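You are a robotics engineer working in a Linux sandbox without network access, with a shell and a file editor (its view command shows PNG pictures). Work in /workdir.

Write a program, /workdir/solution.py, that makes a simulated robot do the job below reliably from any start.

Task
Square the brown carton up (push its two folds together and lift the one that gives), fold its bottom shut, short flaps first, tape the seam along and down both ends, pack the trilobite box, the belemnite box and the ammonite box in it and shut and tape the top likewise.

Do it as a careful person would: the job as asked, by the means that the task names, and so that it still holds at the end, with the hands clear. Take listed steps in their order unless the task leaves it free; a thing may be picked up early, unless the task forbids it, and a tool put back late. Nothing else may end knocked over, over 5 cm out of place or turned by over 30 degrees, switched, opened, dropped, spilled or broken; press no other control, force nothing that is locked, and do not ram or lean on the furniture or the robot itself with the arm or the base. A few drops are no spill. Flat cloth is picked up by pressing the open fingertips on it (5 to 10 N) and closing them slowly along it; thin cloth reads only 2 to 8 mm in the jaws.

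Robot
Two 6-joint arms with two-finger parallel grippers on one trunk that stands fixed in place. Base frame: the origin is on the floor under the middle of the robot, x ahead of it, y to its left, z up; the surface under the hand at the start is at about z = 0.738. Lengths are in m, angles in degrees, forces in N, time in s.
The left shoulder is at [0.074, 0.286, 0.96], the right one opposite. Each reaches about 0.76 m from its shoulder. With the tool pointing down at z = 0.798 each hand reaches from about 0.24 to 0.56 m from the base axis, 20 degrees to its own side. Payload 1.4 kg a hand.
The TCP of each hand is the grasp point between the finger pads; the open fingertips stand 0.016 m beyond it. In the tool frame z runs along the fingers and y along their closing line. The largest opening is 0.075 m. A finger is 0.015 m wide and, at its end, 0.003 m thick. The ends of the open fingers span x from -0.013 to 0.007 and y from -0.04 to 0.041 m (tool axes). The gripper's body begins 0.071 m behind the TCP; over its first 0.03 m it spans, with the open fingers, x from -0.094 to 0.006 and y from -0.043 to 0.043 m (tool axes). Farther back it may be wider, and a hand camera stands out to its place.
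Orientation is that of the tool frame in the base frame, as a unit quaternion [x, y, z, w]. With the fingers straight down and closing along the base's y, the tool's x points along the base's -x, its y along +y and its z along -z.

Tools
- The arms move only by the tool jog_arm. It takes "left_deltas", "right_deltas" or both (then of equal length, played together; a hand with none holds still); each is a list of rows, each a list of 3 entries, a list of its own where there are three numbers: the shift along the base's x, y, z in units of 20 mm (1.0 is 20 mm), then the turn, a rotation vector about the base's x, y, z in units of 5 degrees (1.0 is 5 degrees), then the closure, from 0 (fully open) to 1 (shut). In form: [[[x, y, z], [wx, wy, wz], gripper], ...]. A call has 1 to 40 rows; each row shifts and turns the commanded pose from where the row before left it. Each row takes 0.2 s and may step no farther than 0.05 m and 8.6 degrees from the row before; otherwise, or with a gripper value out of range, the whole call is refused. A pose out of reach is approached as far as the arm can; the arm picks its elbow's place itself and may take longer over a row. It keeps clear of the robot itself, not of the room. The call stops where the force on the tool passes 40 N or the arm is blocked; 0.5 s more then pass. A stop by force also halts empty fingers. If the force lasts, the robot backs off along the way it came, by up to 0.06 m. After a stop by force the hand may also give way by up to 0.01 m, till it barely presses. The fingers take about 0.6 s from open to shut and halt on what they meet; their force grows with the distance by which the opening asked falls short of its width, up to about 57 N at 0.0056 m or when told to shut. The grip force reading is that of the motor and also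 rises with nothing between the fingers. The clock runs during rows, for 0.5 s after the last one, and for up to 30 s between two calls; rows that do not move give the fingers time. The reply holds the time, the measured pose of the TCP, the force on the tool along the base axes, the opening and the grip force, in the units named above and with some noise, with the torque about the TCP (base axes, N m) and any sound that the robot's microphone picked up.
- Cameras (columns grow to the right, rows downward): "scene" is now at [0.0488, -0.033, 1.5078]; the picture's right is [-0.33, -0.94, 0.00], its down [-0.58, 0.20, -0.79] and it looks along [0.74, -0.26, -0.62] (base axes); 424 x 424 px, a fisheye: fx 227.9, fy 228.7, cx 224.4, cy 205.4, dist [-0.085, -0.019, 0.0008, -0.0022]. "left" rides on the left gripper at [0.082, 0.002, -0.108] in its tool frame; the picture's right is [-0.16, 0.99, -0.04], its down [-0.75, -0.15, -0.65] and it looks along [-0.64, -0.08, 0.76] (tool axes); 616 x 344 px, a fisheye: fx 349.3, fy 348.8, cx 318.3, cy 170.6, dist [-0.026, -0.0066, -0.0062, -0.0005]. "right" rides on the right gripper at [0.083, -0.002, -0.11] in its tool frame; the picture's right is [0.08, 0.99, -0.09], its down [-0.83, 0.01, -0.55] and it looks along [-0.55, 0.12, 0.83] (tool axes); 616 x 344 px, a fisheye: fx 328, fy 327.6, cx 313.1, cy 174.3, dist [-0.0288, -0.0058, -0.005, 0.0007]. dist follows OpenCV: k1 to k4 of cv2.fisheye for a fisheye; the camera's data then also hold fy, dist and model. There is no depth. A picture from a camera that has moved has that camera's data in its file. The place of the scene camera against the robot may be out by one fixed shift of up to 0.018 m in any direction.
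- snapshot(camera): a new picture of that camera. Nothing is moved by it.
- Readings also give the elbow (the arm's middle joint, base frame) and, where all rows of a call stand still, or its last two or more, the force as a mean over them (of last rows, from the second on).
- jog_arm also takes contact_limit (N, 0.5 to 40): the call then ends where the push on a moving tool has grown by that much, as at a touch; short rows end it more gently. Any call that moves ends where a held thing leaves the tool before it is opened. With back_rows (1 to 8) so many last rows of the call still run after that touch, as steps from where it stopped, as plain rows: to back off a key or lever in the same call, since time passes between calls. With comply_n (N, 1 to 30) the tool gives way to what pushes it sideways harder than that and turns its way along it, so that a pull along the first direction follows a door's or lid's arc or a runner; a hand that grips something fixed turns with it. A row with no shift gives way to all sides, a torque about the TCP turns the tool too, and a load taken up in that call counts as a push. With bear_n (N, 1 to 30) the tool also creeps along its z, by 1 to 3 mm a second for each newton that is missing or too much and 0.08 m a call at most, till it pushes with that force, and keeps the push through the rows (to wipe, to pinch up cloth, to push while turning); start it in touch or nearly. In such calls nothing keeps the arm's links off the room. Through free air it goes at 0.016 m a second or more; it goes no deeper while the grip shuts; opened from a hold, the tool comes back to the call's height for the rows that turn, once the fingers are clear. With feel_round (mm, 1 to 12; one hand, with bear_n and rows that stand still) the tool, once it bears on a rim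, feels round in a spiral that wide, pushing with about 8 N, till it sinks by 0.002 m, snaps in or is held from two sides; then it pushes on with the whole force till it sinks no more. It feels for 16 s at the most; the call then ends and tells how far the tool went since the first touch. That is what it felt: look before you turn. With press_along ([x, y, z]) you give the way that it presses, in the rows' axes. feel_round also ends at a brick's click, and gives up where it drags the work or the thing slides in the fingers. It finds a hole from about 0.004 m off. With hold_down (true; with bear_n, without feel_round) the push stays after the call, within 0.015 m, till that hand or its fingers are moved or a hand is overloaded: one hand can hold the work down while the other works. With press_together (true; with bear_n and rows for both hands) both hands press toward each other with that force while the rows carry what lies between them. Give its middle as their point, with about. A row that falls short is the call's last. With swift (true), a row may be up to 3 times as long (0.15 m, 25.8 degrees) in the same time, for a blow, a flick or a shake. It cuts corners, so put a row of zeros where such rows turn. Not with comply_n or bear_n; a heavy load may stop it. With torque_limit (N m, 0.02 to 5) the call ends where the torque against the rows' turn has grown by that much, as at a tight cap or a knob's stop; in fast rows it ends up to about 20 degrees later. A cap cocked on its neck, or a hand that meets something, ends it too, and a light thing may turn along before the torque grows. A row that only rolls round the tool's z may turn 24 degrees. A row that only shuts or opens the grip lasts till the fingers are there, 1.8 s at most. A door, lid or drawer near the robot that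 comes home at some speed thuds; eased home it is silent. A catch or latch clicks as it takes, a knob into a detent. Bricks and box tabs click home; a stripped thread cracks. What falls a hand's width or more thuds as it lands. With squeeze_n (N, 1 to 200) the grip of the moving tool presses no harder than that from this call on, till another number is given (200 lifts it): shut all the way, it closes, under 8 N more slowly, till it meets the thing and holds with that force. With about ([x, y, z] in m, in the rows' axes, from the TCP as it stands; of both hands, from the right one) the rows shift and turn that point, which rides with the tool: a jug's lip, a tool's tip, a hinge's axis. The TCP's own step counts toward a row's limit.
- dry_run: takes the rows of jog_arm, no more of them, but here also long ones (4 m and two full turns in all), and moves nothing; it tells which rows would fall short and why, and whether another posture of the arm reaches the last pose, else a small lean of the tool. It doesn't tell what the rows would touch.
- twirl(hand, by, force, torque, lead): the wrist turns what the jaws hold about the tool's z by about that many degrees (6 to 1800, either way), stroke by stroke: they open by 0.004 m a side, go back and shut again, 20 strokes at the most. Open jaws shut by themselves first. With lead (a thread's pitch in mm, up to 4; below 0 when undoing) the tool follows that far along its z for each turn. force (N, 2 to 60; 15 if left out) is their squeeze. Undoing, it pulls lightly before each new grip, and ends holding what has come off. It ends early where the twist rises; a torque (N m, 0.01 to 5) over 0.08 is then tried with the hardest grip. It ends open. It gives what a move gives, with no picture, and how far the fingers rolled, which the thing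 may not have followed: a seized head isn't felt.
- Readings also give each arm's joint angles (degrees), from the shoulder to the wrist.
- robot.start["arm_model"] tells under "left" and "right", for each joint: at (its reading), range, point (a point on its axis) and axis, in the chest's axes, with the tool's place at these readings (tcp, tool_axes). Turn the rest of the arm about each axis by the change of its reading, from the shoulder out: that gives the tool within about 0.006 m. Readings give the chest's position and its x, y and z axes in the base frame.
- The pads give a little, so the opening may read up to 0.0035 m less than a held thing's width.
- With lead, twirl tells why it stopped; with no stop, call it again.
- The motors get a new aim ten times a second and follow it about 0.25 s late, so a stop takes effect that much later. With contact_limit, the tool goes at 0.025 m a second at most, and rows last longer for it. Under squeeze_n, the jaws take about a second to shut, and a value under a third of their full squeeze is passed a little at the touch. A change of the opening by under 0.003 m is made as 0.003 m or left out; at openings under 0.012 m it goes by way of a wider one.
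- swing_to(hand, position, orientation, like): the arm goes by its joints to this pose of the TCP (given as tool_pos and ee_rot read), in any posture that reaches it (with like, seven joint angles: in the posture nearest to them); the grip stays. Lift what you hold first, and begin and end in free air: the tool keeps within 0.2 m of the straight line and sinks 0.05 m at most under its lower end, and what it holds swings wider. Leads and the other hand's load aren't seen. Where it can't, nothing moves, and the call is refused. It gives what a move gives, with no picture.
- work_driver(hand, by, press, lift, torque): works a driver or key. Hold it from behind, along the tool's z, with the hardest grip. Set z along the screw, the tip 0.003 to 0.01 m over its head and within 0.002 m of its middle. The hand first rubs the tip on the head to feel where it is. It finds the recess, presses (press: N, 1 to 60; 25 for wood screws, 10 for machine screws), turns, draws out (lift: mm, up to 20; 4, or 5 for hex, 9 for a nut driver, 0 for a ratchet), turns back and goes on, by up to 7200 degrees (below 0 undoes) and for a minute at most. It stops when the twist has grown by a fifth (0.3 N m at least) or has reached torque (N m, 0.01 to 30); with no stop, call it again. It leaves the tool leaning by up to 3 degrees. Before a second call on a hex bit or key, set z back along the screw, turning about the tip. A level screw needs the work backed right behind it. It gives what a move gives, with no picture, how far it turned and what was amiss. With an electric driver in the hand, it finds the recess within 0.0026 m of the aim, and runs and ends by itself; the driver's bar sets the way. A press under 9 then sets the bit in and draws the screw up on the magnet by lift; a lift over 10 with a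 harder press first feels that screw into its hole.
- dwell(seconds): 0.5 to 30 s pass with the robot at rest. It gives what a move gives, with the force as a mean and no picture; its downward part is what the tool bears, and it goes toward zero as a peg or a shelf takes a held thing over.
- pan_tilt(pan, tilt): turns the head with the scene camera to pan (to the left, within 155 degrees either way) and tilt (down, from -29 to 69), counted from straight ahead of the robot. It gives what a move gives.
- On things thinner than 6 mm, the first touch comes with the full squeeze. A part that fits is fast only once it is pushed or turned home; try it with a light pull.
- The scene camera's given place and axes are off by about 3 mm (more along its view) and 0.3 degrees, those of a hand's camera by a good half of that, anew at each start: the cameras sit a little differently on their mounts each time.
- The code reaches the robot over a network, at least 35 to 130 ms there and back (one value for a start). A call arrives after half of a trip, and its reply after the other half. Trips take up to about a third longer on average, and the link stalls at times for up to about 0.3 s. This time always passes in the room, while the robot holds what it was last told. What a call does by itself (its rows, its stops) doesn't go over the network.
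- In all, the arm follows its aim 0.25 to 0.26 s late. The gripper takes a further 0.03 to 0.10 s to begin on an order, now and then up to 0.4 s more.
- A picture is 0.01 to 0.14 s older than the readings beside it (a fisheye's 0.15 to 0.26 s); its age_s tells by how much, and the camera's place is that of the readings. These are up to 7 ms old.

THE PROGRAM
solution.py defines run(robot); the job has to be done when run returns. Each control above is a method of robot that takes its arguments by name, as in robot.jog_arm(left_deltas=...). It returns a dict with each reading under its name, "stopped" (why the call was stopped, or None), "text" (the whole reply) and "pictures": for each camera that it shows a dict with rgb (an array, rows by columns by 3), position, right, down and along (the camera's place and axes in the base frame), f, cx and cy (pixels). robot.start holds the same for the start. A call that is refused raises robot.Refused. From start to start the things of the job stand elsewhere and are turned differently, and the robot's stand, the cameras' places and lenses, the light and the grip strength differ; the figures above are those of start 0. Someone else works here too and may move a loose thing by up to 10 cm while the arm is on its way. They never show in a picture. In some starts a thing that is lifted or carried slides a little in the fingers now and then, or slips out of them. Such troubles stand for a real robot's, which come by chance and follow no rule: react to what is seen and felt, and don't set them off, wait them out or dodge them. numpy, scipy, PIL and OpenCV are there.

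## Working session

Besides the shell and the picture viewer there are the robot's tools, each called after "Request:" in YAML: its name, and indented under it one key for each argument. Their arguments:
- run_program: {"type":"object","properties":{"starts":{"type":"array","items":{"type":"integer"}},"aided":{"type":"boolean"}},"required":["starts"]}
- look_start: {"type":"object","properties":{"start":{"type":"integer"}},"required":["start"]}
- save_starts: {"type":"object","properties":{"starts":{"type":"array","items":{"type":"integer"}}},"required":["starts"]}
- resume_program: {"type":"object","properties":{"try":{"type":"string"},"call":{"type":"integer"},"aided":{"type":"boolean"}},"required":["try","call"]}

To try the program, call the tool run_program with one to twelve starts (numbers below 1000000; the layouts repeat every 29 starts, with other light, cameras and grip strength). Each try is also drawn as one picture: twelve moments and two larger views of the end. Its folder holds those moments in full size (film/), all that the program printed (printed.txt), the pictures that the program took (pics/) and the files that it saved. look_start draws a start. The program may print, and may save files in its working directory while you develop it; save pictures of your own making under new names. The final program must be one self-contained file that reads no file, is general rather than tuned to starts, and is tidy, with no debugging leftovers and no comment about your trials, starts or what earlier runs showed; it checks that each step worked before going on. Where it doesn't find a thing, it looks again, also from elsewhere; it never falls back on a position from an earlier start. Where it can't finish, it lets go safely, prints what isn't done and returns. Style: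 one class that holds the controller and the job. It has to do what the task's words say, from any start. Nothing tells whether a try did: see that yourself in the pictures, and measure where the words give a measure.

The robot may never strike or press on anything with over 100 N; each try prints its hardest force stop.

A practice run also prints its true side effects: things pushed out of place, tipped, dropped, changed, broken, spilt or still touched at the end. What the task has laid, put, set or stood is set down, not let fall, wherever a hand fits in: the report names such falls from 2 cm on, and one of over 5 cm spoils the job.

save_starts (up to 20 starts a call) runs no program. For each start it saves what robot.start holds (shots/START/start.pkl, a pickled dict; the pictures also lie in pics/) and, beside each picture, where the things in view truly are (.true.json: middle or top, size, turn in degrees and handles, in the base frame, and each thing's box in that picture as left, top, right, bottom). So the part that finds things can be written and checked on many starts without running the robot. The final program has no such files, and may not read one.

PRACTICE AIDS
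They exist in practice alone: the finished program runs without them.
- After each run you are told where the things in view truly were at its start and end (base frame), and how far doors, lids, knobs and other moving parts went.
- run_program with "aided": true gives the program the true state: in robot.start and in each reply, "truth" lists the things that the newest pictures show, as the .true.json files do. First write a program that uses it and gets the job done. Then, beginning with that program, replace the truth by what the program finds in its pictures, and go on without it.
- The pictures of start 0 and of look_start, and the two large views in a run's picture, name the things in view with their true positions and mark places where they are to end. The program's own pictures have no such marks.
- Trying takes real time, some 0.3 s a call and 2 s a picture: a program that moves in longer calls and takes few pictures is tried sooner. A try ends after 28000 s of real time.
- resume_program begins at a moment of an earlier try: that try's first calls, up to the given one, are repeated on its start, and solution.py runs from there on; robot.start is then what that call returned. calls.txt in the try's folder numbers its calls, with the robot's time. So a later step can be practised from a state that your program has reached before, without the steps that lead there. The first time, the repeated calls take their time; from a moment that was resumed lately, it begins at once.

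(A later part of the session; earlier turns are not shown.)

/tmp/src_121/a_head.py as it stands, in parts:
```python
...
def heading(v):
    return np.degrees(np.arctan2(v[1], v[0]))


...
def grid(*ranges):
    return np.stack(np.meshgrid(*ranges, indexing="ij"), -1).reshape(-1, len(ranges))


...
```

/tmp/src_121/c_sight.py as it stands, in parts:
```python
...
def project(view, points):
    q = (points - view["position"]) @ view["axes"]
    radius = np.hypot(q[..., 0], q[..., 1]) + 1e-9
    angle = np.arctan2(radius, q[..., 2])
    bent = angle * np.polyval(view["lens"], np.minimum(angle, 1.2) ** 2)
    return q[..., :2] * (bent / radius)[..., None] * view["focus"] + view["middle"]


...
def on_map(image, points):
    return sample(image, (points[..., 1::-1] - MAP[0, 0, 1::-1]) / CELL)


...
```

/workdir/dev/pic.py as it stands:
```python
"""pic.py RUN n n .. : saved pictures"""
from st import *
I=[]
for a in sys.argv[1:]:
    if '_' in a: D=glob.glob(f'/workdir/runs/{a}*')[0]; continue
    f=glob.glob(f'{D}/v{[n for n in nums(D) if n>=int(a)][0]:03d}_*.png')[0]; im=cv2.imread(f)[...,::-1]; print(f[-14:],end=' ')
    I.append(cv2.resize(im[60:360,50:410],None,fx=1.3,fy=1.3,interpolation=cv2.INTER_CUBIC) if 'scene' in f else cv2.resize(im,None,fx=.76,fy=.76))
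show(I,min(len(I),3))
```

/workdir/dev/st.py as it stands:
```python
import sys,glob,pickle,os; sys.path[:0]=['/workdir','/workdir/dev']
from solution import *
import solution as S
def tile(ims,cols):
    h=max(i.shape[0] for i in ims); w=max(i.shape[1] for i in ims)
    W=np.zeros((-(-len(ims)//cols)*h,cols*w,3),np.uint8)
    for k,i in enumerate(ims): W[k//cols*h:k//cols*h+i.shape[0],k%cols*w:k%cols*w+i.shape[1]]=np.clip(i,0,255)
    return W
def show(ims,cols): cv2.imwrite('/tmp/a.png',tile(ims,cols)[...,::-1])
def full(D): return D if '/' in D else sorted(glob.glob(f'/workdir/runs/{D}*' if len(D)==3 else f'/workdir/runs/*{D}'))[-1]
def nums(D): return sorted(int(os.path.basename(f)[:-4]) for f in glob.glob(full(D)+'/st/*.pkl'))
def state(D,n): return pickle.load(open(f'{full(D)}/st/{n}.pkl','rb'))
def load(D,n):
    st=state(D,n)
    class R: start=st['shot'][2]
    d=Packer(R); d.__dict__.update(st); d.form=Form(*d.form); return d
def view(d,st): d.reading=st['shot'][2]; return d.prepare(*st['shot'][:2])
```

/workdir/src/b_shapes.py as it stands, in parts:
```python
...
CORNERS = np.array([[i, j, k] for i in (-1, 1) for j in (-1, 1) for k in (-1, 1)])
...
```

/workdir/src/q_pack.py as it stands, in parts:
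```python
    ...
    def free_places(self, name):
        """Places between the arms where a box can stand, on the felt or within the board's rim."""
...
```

```bash
cd /workdir && sed -n '108,150p;228,256p' runs/123_start500034/log.txt | sed 's/ q\[[^]]*\]//g' | cut -c1-170; dev/py dev/pic.py 123_start500034 80 83 86 97 99 106
```

```text
87 t188 travel<flank l [280,-101,802] e[-5,1,0] w0 | r [400,-331,813] e[0,5,11] w3 
  # 88 scene 
  seen [370,-141] 46 moved 87 sk-44 q0.94 
TROUBLE the carton is out of reach
89 t189 withdraw<work l [280,-103,803] e[-5,-1,0] w0 
90 t190 jaws<withdraw l [280,-103,802] e[-5,-1,0] w30 
91 t192 withdraw<work l [292,-89,866] e[6,-6,7] w30 
92 t196 travel<rest l [281,455,994] e[0,1,4] w30 
93 t197 withdraw<work r [400,-331,813] e[0,5,10] w3 
94 t198 jaws<withdraw r [403,-333,808] e[3,3,6] w30 
95 t199 withdraw<work r [395,-374,836] e[6,-5,-5] w30 
96 t202 travel<rest r [283,-453,991] e[1,2,1] w30 
  # 97 scene 
  seen [366,-136] 48 moved 7 sk-36 q0.95 
== 3 turning its bottom up call 97
! plan_stand (0.349 right ([312,-226,885] z[0.3,0.84,-0.44]x[-0.9,0.41,0.16]) [380,-230,735,-5]) 0.9s
98 t204 travel<rest l [279,455,994] e[-2,1,4] w30 
99 t207 travel<stand_up r [284,-247,873] e[-5,0,-4] w41 
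  # 100 scene 
  seen [366,-136] 48 moved 0 sk-37 q0.96 
101 t209 stand_up<work r [309,-225,882] e[-4,2,-2] w41 
102 t212 jaws<stand_up r [312,-225,882] e[-1,2,-1] w0 
103 t214 stand_up<work r [291,-192,973] e[-1,0,2] w0 
104 t215 jaws<stand_up r [291,-192,972] e[-1,-1,1] w30 
105 t216 stand_up<work r [283,-206,961] e[0,-2,-3] w30 
106 t220 travel<rest r [279,-452,984] e[-3,3,-6] w30 
  # 107 scene 
  seen [342,-146] -16 moved 93 sk-26 q0.80 
! is_open False 
  seen [367,-134] 47 moved 2 sk-36 q0.95 
! plan_stand (0.349 right ([312,-223,885] z[0.31,0.84,-0.44]x[-0.9,0.41,0.16]) [380,-230,735,-5]) 1.0s
108 t223 travel<rest l [279,455,994] e[-2,1,4] w30 
109 t226 travel<stand_up r [286,-246,873] e[-4,-1,-4] w41 
  # 110 scene 
  seen [367,-134] 48 moved 0 sk-36 q0.96 
111 t228 stand_up<work r [309,-223,884] e[-4,0,0] w41 
112 t231 jaws<stand_up r [309,-222,885] e[-4,1,1] w0 
113 t233 stand_up<work r [293,-189,974] e[0,1,3] w0 
114 t234 jaws<stand_up r [292,-189,972] e[0,1,1] w30 
115 t236 stand_up<work r [284,-203,963] e[1,0,-1] w30 
116 t239 travel<rest r [278,-453,987] e[-3,2,-3] w30 
  # 117 scene 
  seen [345,-147] -17 moved 92 sk-25 q0.80 
TROUBLE the carton can't be stood up
168 t337 withdraw<work l [279,456,995] e[-2,1,5] w30 
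169 t338 jaws<withdraw l [279,456,995] e[-2,1,5] w30 
170 t339 withdraw<work l [277,452,1050] e[4,3,2] w30 
171 t341 travel<rest l [277,453,989] e[-5,-2,-1] w30 
172 t342 withdraw<work r [281,-456,985] e[0,-1,-5] w30 
173 t342 jaws<withdraw r [281,-456,985] e[0,-1,-5] w30 
174 t343 withdraw<work r [277,-454,1042] e[4,-6,-6] w30 
175 t345 travel<rest r [276,-455,988] e[-5,0,-2] w30 
  # 176 scene 
  seen [388,-122] 43 moved 0 sk-34 q0.93 
== 3 turning its bottom up call 176
! plan_stand (0.359 right ([326,-206,885] z[0.42,0.85,-0.32]x[-0.87,0.47,0.12]) [380,-230,735,-5]) 1.1s
177 t347 travel<rest l [279,455,989] e[-2,0,-1] w30 
178 t350 travel<stand_up r [297,-224,872] e[-6,1,-7] w41 
  # 179 scene 
  seen [388,-122] 43 moved 0 sk-34 q0.93 
180 t352 stand_up<work r [320,-204,880] e[-6,3,-5] w41 
181 t355 jaws<stand_up r [324,-204,880] e[-2,2,-5] w6 
182 t357 stand_up<work r [303,-181,966] e[-4,0,-5] w3 
183 t364 stand_up<work r [442,-255,961] e[4,0,7] w3 
184 t365 jaws<stand_up r [439,-255,948] e[1,0,-6] w30 
185 t367 stand_up<work r [441,-251,987] e[2,2,-3] w30 
186 t370 travel<rest r [281,-455,989] e[0,0,-1] w30 
  # 187 scene 
  seen [370,-290] -5 moved 61 sk-16 q0.90 
! is_open True 
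  # 188 scene 
== 4 folding the bottom call 188
v080_scene.png v083_scene.png v086_scene.png v097_scene.png v100_scene.png v107_scene.png 
```

View /tmp/a.png

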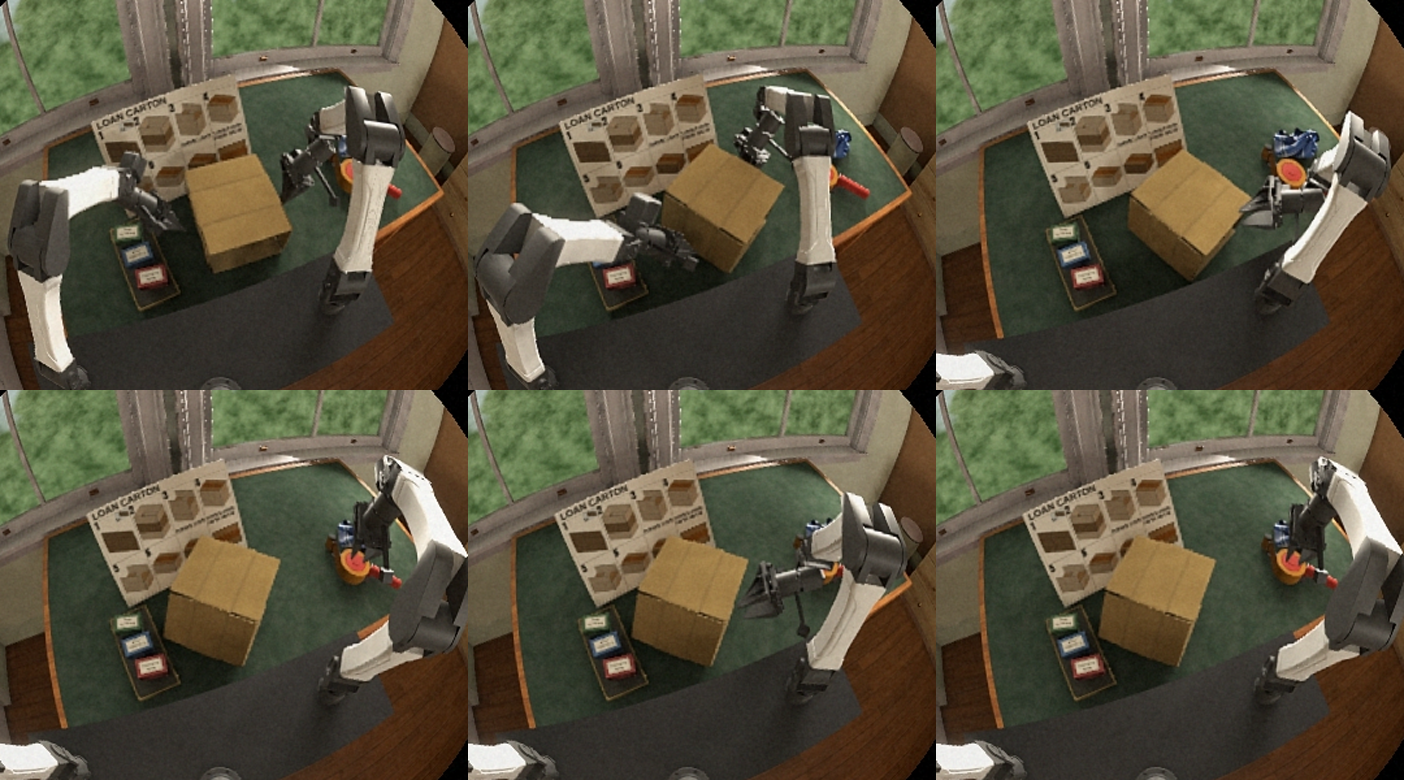

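```bash
cd /workdir && grep -n "^def carton_shape" -A26 src/b_shapes.py; grep -n "^def folds" -A6 src/b_shapes.py;  grep -n "^def shears" -A4 src/*.py; grep "plan_box\|^== 1[0-2]\|^== 9\|choose_spot" runs/123_start500033/log.txt | cut -c1-120; grep -B3 -A4 "q0.37" runs/123_start500033/log.txt | sed 's/ q\[[^]]*\]//g' | cut -c1-150; echo; grep -B9 -A6 "force on the tool" runs/123_start500030/log.txt | cut -c1-210
```

```text
113:def carton_shape(form):
114-    if form.posture == "standing":
115-        return standing_carton(form.rim, form.flaps, form.skew)
116-    return FLAT if form.posture == "flat" else lying_carton(90 + form.skew, form.rim)
117-
118-
119-def flat_outline():
120-    """Points on the outline of the flat carton's upper face, from its middle, and the outward normal at each."""
121-    middle, end = LONG / 2 - SHORT, -LONG / 2 - SHORT
122-    edges = [([-0.036, LONG / 2], [0.036, LONG / 2], Y), ([-0.039, end], [0.039, end], -Y)]
123-    for k in (-1, 1):
124-        edges += [([0.055 * k, LONG / 2 - CARD], [0.105 * k, LONG / 2 - CARD], Y),
125-                  ([0.055 * k, end + CARD], [0.108 * k, end + CARD], -Y),
126-                  ([(TUBE - CARD) * k, LONG / 2 - 0.012], [(TUBE - CARD) * k, middle + 0.012], k * X),
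127-                  ([0.055 * k, middle + CARD], [0.105 * k, middle + CARD], -Y),
128-                  ([0.055 * k, middle - CARD], [0.105 * k, middle - CARD], Y),
129-                  ([TUBE * k, middle - 0.012], [TUBE * k, end + 0.012], k * X)]
130-    runs = [np.linspace(a, b, int(np.hypot(*np.subtract(a, b)) / 0.012) + 1) for a, b, _ in edges]
131-    points = np.vstack(runs)
132-    return (np.c_[points, np.interp(points[:, 1], [middle, LONG / 2], [2 * CARD + 0.005, 2 * CARD])] + SHORT / 2 * Y,
133-            np.vstack([[edge[2]] * len(run) for edge, run in zip(edges, runs)]))
134-
135-
136-def ring(centre, radius, count=10):
137-    return centre + radius * rot("z", np.arange(count) * 360 / count)[:, :, 0]
138-
139-
69:def folds(angle):
70-    """The folds of the lying carton, opened so far: lower left, lower right, upper right, upper left."""
71-    lower = np.array([[0, LONG / 2, CARD], [0, -LONG / 2, CARD]])
72-    return np.vstack([lower, lower[::-1] + SHORT * rot("x", -angle) @ -Y])
73-
74-
75-def lying_carton(angle, height):
src/b_shapes.py:108:def shears(form):
src/b_shapes.py-109-    """Whether the opened carton has no folded flaps yet that keep it square."""
src/b_shapes.py-110-    return form.posture != "flat" and form.rim == UPENDED and min(form.flaps[:2]) < 45
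src/b_shapes.py-111-
src/b_shapes.py-112-
! choose_spot [440,-260,739,10] 
== 9 packing the trilobite box call 277
! plan_box (0.65 right [422,-26,783,-15,0,-5,0] None) 
== 10 packing the belemnite box call 302
! plan_box (-6.64 right [590,-67,783,76,0,-41,0] [410,100,775,0,0,-41,0]) 
! choose_spot [420,-270,739,10] 
! plan_box (-6.63 right [590,-67,783,76,0,-41,0] [410,100,775,0,0,-41,0]) 
! choose_spot [420,-270,739,10] 
! plan_box (-6.63 right [590,-67,783,76,0,-41,0] [410,100,775,0,0,-41,0]) 
! plan_box (-6.64 right [579,-103,783,76,0,-41,0] [410,100,775,0,0,-41,0]) 
! choose_spot [420,-270,739,10] 
! plan_box (-6.64 right [579,-103,783,76,0,-41,0] [410,100,775,0,0,-41,0]) 
! choose_spot [420,-270,739,10] 
! plan_box (-6.64 right [579,-103,783,76,0,-41,0] [410,100,775,0,0,-41,0]) 
! plan_box (-6.64 right [586,-78,783,77,0,-41,0] [410,100,775,0,0,-41,0]) 
! choose_spot [420,-270,739,10] 
! plan_box (-6.64 right [586,-78,783,77,0,-41,0] [410,100,775,0,0,-41,0]) 
! choose_spot [420,-270,739,10] 
! plan_box (-6.64 right [586,-78,783,77,0,-41,0] [410,100,775,0,0,-41,0]) 
! plan_box (-6.64 right [578,-106,783,75,0,-29,0] [410,100,775,0,0,-29,0]) 
! choose_spot [420,-270,739,10] 
! plan_box (-6.64 right [578,-106,783,75,0,-29,0] [410,100,775,0,0,-29,0]) 
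! choose_spot [420,-270,739,10] 
! plan_box (-6.64 right [578,-106,783,75,0,-29,0] [410,100,775,0,0,-29,0]) 
! plan_box (-6.64 right [586,-74,783,78,0,-41,0] [410,100,775,0,0,-41,0]) 
! choose_spot [420,-270,739,10] 
! plan_box (-6.64 right [586,-74,783,78,0,-41,0] [410,100,775,0,0,-41,0]) 
! choose_spot [420,-270,739,10] 
! plan_box (-6.64 right [586,-74,783,78,0,-41,0] [410,100,775,0,0,-41,0]) 
! plan_box (-6.21 right [410,100,775,180,0,-5,0] None) 
! choose_spot [450,-270,739,10] 
! plan_box (-6.21 right [410,100,775,180,0,-5,0] None) 
! choose_spot [450,-270,739,10] 
! plan_box (-6.21 right [410,100,775,180,0,-5,0] None) 
== 11 packing the ammonite box call 371
! plan_box (0.578 left [508,-37,783,259,0,-53,0] [470,-40,783,0,0,-53,0]) 
! plan_box (0.642 right [470,-40,783,0,0,-5,0] None) 
== 12 folding the top call 418
510 t944 hug<shove l [431,-158,817] e[-1,1,9] F[2,-8,-2] w0 | r [478,-361,812] e[1,0,3] F[0,7,-2] w0 
511 t948 hug<shove l [328,-223,842] e[2,-4,0] w0 | r [578,-299,838] e[4,2,-4] w0 
  # 512 scene 
  seen [450,-260] -108 moved 0  q0.37 
513 t951 travel<flank l [488,-162,850] e[7,4,4] w0 | r [414,-355,848] e[-3,1,1] w0 
  # 514 scene 
  seen [453,-265] -109 moved 6  q0.94 
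515 t954 hug<shove l [476,-201,819] e[0,-5,10] F[-2,-6,0] w0 | r [428,-335,812] e[0,0,4] F[3,7,-3] w0 

69 t110 hug<prise l [444,-161,748] e[2,0,9] F[1,-4,-2] w0 q[42,77,36,44,70,53] | r [473,-498,756] e[-4,1,-2] F[0,3,1] w0 q[-33,66,51,66,68,-31] 
  note 0.339 0.00267 0.0107
70 t115 unfold<prise l [445,-161,746] e[3,0,1] F[0,-5,0] w0 q[42,77,37,43,70,53] | r [470,-445,860] e[-2,4,-2] F[-1,6,-1] w0 q[-27,51,57,74,67,-25] 
  note 0.0316
71 t117 unfold<prise l [445,-160,747] e[3,1,2] F[0,-3,-1] w0 q[42,77,37,43,70,53] | r [458,-346,890] e[-4,1,-3] F[0,3,-1] w0 q[-16,36,75,66,67,-13] 
! prise True 
72 t118 overbend<square_up r [458,-350,888] e[-3,-2,0] F[0,1,-5] w0 q[-16,36,76,65,67,-13] 
73 t120 overbend<square_up l [438,-131,806] e[-1,5,-9] w0 q[40,64,48,47,71,51] 
74 t124 travel<rest l [278,457,992] e[-3,2,2] w0 q[-36,-6,104,67,89,2] 
  STOP  row 10 (right hand): the force on the tool passed its limit at 40 N (the readings are from after the stop); the command 
  SWING 76 left None
  SWING 77 right None
77 t128 overbend<square_up r [454,-268,852] e[4,-23,25] F[0,0,0] w0 q[5,29,93,47,91,5] 
78 t129 overbend<square_up r [454,-264,849] e[4,-20,22] F[2,2,-15] w0 q[7,29,94,46,95,7] 
80 t147 overbend<square_up r [459,-366,890] e[-5,3,1] F[0,0,-2] w0 q[-19,38,72,68,67,-15] 
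81 t149 overbend<square_up r [466,-370,951] e[2,0,2] w0 q[-19,38,58,81,67,-16] 
```

```bash
cd /workdir && awk '/^== 10/{f=1} /^== 11/{f=0} f' runs/123_start500033/log.txt | grep -v "plan_box\|choose_spot\|settle" | sed 's/ q\[[^]]*\]//g' | cut -c1-130 | head -60; cat > /tmp/b1.py <<'E'
from st import *
D='/workdir/runs/123_start500033'
n=[k for k in nums(D) if k>=302][0]; d=load(D,n)
print(n,d.boxes,d.obstacles['board'][0][0],heading(d.obstacles['board'][0][1][:,0]),d.obstacles['board'][0][2],d.carton)
P=d.free_places('belemnite'); print(len(P),np.unique(P[:,:2].round(2),axis=0).tolist())
for k,v in d.obstacles.items(): print(k,len(v),[(b[0].round(2).tolist(),b[2].round(2).tolist()) for b in v][:6] if k in('clutter',) else '')
m=[k for k in nums(D) if k<=302 and state(D,k)['shot'][0]=='scene'][-4]; v=view(load(D,m),state(D,m)); im=cv2.resize(v['rgb'],None,fx=2.2,fy=2.2)
G=grid(np.arange(0.2,0.7,0.01),np.arange(-0.3,0.3,0.01),[d.table]); f=on_map(d.felt+1,G)-1
for p,x in zip(project(v,G)*2.2,f):
    if x>0.015: cv2.circle(im,(int(p[0]),int(p[1])),1,(0,255,0),-1)
for k,own in d.obstacles.items():
    if k=='table': continue
    for c,a,h in own: cv2.polylines(im,[cv2.convexHull((project(v,c+(CORNERS*h)@a.T)*2.2).astype(np.int32))],True,(255,255,0),1)
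show([im[150:650,100:750]],1)
E
dev/py /tmp/b1.py
```

```text
== 10 packing the belemnite box call 302
303 t581 travel<flank l [380,-141,844] e[-7,1,-3] w0 | r [496,-378,844] e[-2,-1,-2] w0 
  # 304 scene 
  seen [441,-260] 25 moved 1  q0.88 
305 t584 hug<shove l [393,-166,812] e[-4,1,3] F[4,-7,-2] w0 | r [484,-354,804] e[-2,0,-5] F[-3,5,1] w0 
306 t587 hug<shove l [399,-140,840] e[2,2,-2] w0 | r [445,-399,841] e[3,0,-1] w0 
  # 307 scene 
  seen [424,-266] 7 moved 6  q0.93 
308 t593 travel<rest l [282,457,994] e[1,3,4] w0 
309 t597 travel<take_box r [584,-64,834] e[-5,3,1] w75 
  # 311 right 
  note fallen [0.579,-0.103,0.783,75.5] 0.765
312 t602 travel<rest l [280,457,993] e[-1,2,3] w0 
313 t603 travel<take_box r [581,-106,830] e[2,-3,-3] w75 
  # 315 right 
316 t607 travel<rest l [280,457,993] e[-1,2,3] w0 
317 t608 travel<take_box r [586,-73,837] e[0,5,4] w75 
  # 319 right 
  note fallen [0.578,-0.106,0.783,75] 0.988
320 t613 travel<rest l [280,457,993] e[-1,2,3] w0 
321 t614 travel<take_box r [582,-100,840] e[4,5,7] w75 
  # 323 right 
324 t618 travel<rest l [280,457,993] e[-1,2,3] w0 
325 t620 travel<take_box r [585,-77,824] e[-1,-3,-8] w75 
  # 327 right 
328 t622 take_box<pack r [587,-79,798] e[0,-1,3] w67 
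331 t625 take_box<pack r [587,-78,771] e[0,0,4] w67 
333 t628 jaws<pick_up r [586,-78,765] e[-1,0,-3] w48  NEAR {'r:belemnite': -57}
334 t630 take_box<pack r [590,-78,816] e[4,0,-2] w48 
335 t637 travel<put_down r [407,102,803] e[-3,2,3] w48 
336 t639 put_down<pack r [408,106,766] e[-2,6,6] w48 
337 t640 let_go<put_down r [407,106,763] e[-3,6,4] w48 
338 t641 jaws<let_go r [405,103,760] e[-5,3,1] w66 
339 t642 put_down<pack r [413,111,856] e[3,11,7] w66 
340 t648 travel<flank l [400,-136,844] e[-7,1,-3] w0 | r [439,-395,846] e[-1,1,-1] w0 
  # 341 scene 
  seen [425,-256] 8 moved 10  q0.92 
342 t651 hug<shove l [408,-151,809] e[-3,3,1] F[1,-7,-1] w0 | r [440,-358,808] e[0,1,-1] F[-1,6,1] w0 
343 t654 hug<shove l [429,-142,844] e[2,-1,2] w0 | r [474,-399,839] e[2,0,-3] w0 
  # 344 scene 
  seen [452,-269] 10 moved 2  q0.91 
345 t660 travel<rest l [284,456,993] e[3,1,3] w0 
346 t666 travel<take_box r [428,103,828] e[2,3,3] w75 
  # 348 right 
349 t669 take_box<pack r [442,113,796] e[4,6,10] w66 
352 t672 take_box<pack r [438,110,762] e[-1,2,2] w66 
354 t675 jaws<pick_up r [438,107,757] e[0,-1,-3] w48  NEAR {'r:belemnite': -46}
355 t677 take_box<pack r [440,109,810] e[1,1,0] w48 
357 t686 travel<stow r [424,-241,964] e[1,0,4] w48 
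  # 358 scene 
  seen [451,-258] 10 moved 11  q0.92 
359 t688 stow<pack r [421,-228,952] e[-1,2,2] w48 
360 t690 stow<pack r [407,-202,817] e[-3,2,3] w48 
362 t692 lower<stow r [410,-205,794] e[0,-1,1] F[0,0,-2] w48 
363 t693 lower<stow r [410,-205,780] e[0,-1,5] F[1,1,-4] w48 
364 t694 let_go<stow r [409,-205,779] e[-1,-1,5] w48 
365 t695 jaws<let_go r [409,-205,779] e[-1,-1,5] w55 
366 t698 stow<pack r [426,-231,949] e[4,-1,0] w55 
  # 367 scene 
  seen [451,-258] 10 moved 1  q0.91 
302 {'belemnite': array([ 5.89673443e-01, -6.67039344e-02,  7.82750366e-01,  7.64653226e+01]), 'ammonite': array([ 5.08037966e-01, -3.72654237e-02,  7.82750366e-01,  7.90464101e+01])} [ 0.50253859 -0.04823255  0.74575037] -104.12367846464973 [0.062 0.14  0.007] [ 0.442      -0.25975     0.73875037 25.25      ]
319 [[0.39, 0.12], [0.39, 0.14], [0.39, 0.16], [0.41, 0.1], [0.41, 0.12], [0.41, 0.14], [0.41, 0.16], [0.43, 0.1], [0.43, 0.12], [0.43, 0.14], [0.43, 0.16], [0.45, 0.08], [0.45, 0.1], [0.45, 0.12], [0.45, 0.14], [0.45, 0.16], [0.47, 0.08], [0.47, 0.1], [0.47, 0.12], [0.47, 0.14], [0.47, 0.16], [0.49, 0.08], [0.49, 0.1], [0.49, 0.12], [0.49, 0.14], [0.49, 0.16], [0.51, 0.08], [0.51, 0.1], [0.51, 0.12], [0.51, 0.14], [0.51, 0.16], [0.53, 0.06], [0.53, 0.08], [0.53, 0.1], [0.53, 0.12], [0.53, 0.14], [0.53, 0.16], [0.55, 0.06], [0.55, 0.08], [0.55, 0.1], [0.55, 0.12], [0.55, 0.14], [0.55, 0.16]]
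stand 4 
carton 9 
belemnite 1 
ammonite 1 
table 1 
board 1 
leaflet 1 
clutter 1 [([0.54, -0.91, 0.76], [0.11, 0.07, 0.02])]
gun 6 
```

View /tmp/a.png

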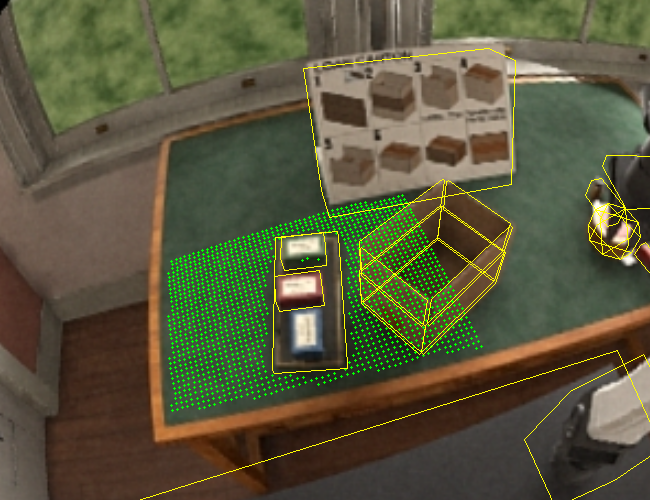

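```bash
cd /workdir && dev/py dev/pic.py 123_start500033 311 315 319 123_start500032 544 548 123_start500031 $(grep -B1 "note fallen" runs/123_start500031/log.txt | grep -o "# [0-9]* \(left\|right\)" | head -1 | cut -d' ' -f2); awk '/^== 11/{f=1} /^== 12/{f=0} f' runs/123_start500031/log.txt | grep "plan_box\|note\|STOP\|jaws<pick" | cut -c1-120; sed -n 20,39p src/d_ways.py; grep -n "def pick_up" -A22 src/*.py | cut -d- -f3-
```

```text
v311_right.png v315_right.png v319_right.png /v544_left.png v548_right.png ! plan_box (0.582 left [511,225,778,-7,0,-29,0] [370,80,770,240,0,-29,0]) 0.7s
346 t651 jaws<pick_up l [493,222,764] e[2,-1,1] w45 q[11,32,116,-1,90,0]  NEAR {'l:ammonite': -52}
! plan_box (0.65 right [370,80,770,420,0,-5,0] None) 
363 t682 jaws<pick_up r [363,72,756] e[-1,0,1] w45 q[52,63,55,57,91,-7]  NEAR {'r:ammonite': -44}
  STOP  row 1 (right hand): the held thing left the tool; the commanded pose is now the measured one 
  note inside 0
  note inside 0
  note inside 0
! plan_box (0.65 right [367,83,770,60,0,-5,0] None) 
! plan_box (0.62 left [384,139,770,54,0,-17,0] [350,100,770,0,0,-17,0]) 0.9s
396 t730 jaws<pick_up l [384,132,754] e[0,-1,-1] w45 q[30,34,112,32,105,89]  NEAR {'l:ammonite': -48}
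! plan_box (0.65 right [350,100,770,0,0,-5,0] None) 
413 t757 jaws<pick_up r [340,103,756] e[3,0,1] w46 q[54,64,53,60,96,56]  NEAR {'r:ammonite': -44}
  note inside 0.0725
                      grid([0.125], [-0.042], [0.018], (-8, 8, 24, 36), (-12, 0, 12), (15, 195))])
# The tool's axes in the gun's frame and the roller in the tool's frame; the gun sags a little in the taping grip.
TAPING_AXES = rot("y", TAPING[3]) @ DOWN @ rot("z", TAPING[5])
NOSE = (ROLLER + [-0.009, 0.003, -0.005] - TAPING[:3]) @ TAPING_AXES
# The way of a hand that raises the end of the gun's handle till it is in line with the fingers: along it, above it, lean.
HOIST = np.array([[-0.105, -0.004, -30], [-0.095, 0.05, -32], [-0.068, 0.1, -35], [-0.03, 0.147, -40], [-0.008, 0.167, -45]])
# The point on the sloping backs of the shut fingers that presses on a flap's edge, and the corner where they end.
BACK, CORNER = np.array([[-0.025, 0, 0.001], [-0.012, 0, 0.016]])
# A hold on a box is the box's place, the hand's tilt sideways, its lean lengthways and how far from the middle it grips.
HOLDS = grid([0], [0], [0], (0, 180), (-24, -12, 0, 12, 24), (-53, -41, -29, -17, -5, 7, 19, 31, 43), (-0.016, 0))
STRAIGHT = (HOLDS[:, 4] == 0) & (HOLDS[:, 5] == -5) & (HOLDS[:, 6] < 0)
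# The boxes go into the carton in a row: how far along it, and with which tilt.
SLOTS = (-0.055, -20), (0.055, 20), (0, 0)


def box_pose(hold, above=0.0):
    turn = rot("z", hold[..., 3]) @ rot("x", hold[..., 4])
    return hold[..., :3] + turn[..., 0] * hold[..., 6:] - 0.015 * turn[..., 2] + above * Z, turn @ rot("y", hold[..., 5]) @ DOWN


src/p_tape.py:163:    def pick_up(self, hand, name, widths, weight, centre, balls, squeeze):
        """Shut the fingers on a thing and take its weight; False if their opening doesn't fit it."""
        opening, (p, axes) = self.width(hand), self.aimed(hand)
        if self.miss(hand)[2] < 0.015:
            self.settle(hand, tries=2)
            self.jaws(hand, 0, squeeze_n=squeeze)
        if not widths[0] < self.width(hand) < widths[1]:
            self.jaws(hand, opening)
            self.nudge(hand, 0.08 * Z)
            return False
        self.load[hand], self.cargo[hand] = (weight, (centre - p) @ axes), np.c_[(balls[:, :3] - p) @ axes, balls[:, 3]]
        self.taken[hand] = name, self.width(hand), (p, axes)
        del self.obstacles[name]
        return True

    def let_go(self, hand, opening):
        self.load[hand], self.cargo[hand] = (0.0, TCP), ()
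        del self.taken[hand]
        self.nudge(hand, TCP)
        self.jaws(hand, opening)

    def put_down(self, hand, p, axes, point=TCP, away=Z):
        self.travel({hand: (p + 0.04 * Z, axes)}, point)
```

View /tmp/a.png

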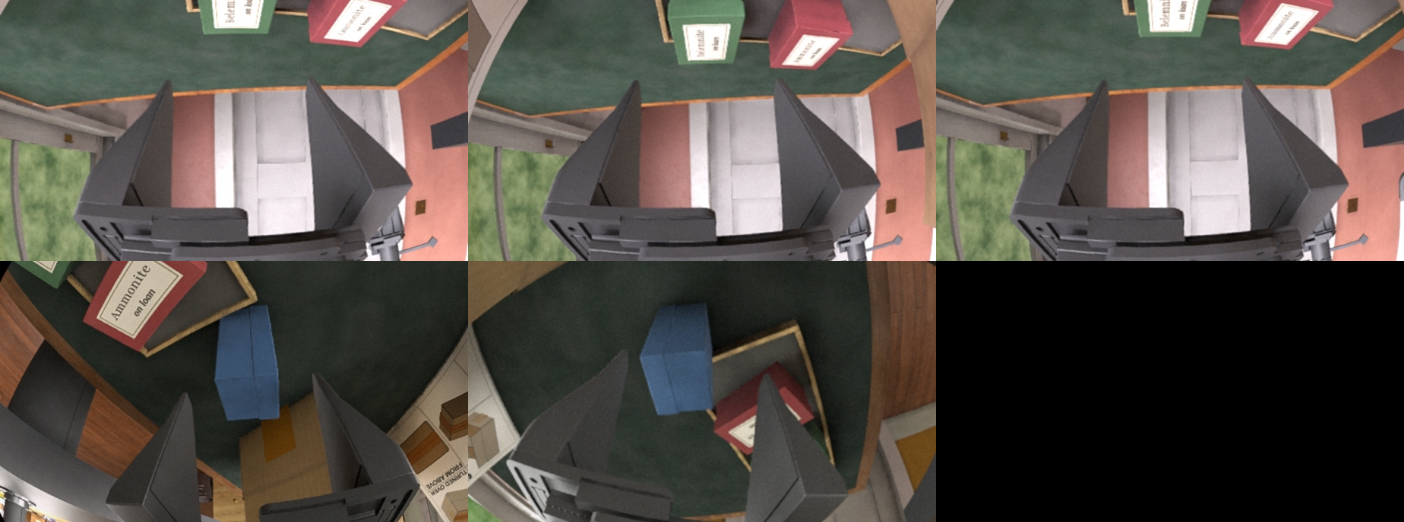

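```bash
cd /workdir && grep -n "def ease" -A12 src/m_motion.py | cut -d- -f2-; grep -n "def places" -A5 src/*.py | cut -d- -f3-; grep -n "def set_box" -A4 src/*.py | cut -d- -f3-; grep -n "def nudge" -A5 src/m_motion.py | cut -d- -f2-; grep -n "^def apart" -A3 src/b_shapes.py; grep -c "def topple" src/q_pack.py; sed -n 1,60p dev/body_drop.py | head -50; ls dev/body*
```

```text
104:    def ease(self, hand, p, axes, point=TIP, touch=("table", "carton"), **more):
        """How comfortable poses are: below 0 they can't be taken, at 1 there is room to spare."""
        p = p - axes @ point
        axes = np.broadcast_to(axes, p.shape + (3,))
        ease = np.minimum(self.margin(hand, p, axes) / 15, 1)
        able = ease > -0.5
        if able.any():
            room = np.min(list(self.gaps(hand, p[able], axes[able], touch=touch, **more).values()), 0)
            ease[able] = np.minimum(ease[able], room / 0.025)
        ease[~able] -= 5
        for position, turn in self.barred:
            ease -= 0.4 * (np.linalg.norm(p - position, axis=-1) < 0.09) * ((axes * turn).sum((-1, -2)) > 2.97)
        return ease
src/n_look.py:41:    def places(self, step=0.02, turns=range(0, 360, 15), near=None, reach=0.13):
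        """Places to search: all over the table, or near one."""
        low, high = ([0.2, -0.85], [0.72, 0.42]) if near is None else (near[:2] - reach, near[:2] + reach)
        return grid(np.arange(low[0], high[0], step), np.arange(low[1], high[1], step), [self.table], turns)

    def table_top(self, view):
src/n_look.py:278:    def set_box(self, name, place):
        self.boxes[name], self.obstacles[name] = place, placed(place, BOX)

    def match(self, view, place, form):
        """The place and form, near these, in which the carton fits the card in a scene view, and how well."""
225:    def nudge(self, hand, by, push=TCP, point=TIP, **options):
        p, axes = self.aimed(hand, point)
        return self.move(hand, (p + by, axes, push), point=point, **options)

    def travel(self, goals, point=TIP):
        """Take a point of each hand's tool through free air to a position, with these axes."""
145:def apart(change):
146-    """About how far a thing's corners move with this change of its place."""
147-    return np.linalg.norm(np.r_[change[:2], wrap(change[3]) / 700])
148-
0
def drops(d,seed,count):
    rng=np.random.default_rng(seed)
    try:
        if 'gun' not in d.obstacles: d.carry_gun(d.parking); d.log('== recovered',d.n)
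        for k in range(count):
            while not d.take_gun(TAPING): d.carry_gun(d.parking)
            kind=(k+seed)%4
            if kind==3:
                p,a=d.roller_pose(0,-0.17,0)[:2]; path=d.route('right',p-a@NOSE,a,d.aim['left']); d.play({'right':path[:int(len(path)*rng.uniform(.4,.85))]})
            else:
                d.travel({'right':d.roller_pose(0,-0.17,0)[:2]},NOSE)
                if kind==1: d.roll((0,-0.13,-0.052),step=.015)
                if kind==2: d.roll((0,-0.13,0.03),(0,rng.uniform(-.09,-.02),0.025,85),step=.015)
            d.peek(); d.log('== drop',kind,d.n); d.jaws('right',.03); d.let_go('right',OPENING); d.carry_gun(d.parking); d.log('== recovered',d.n)
        d.log('== DONE')
    except (Trouble,d.robot.Refused) as e: d.log('TROUBLE',e)
dev/body_boxdrop.py
dev/body_drop.py
dev/body_full.py
dev/body_last.py
```

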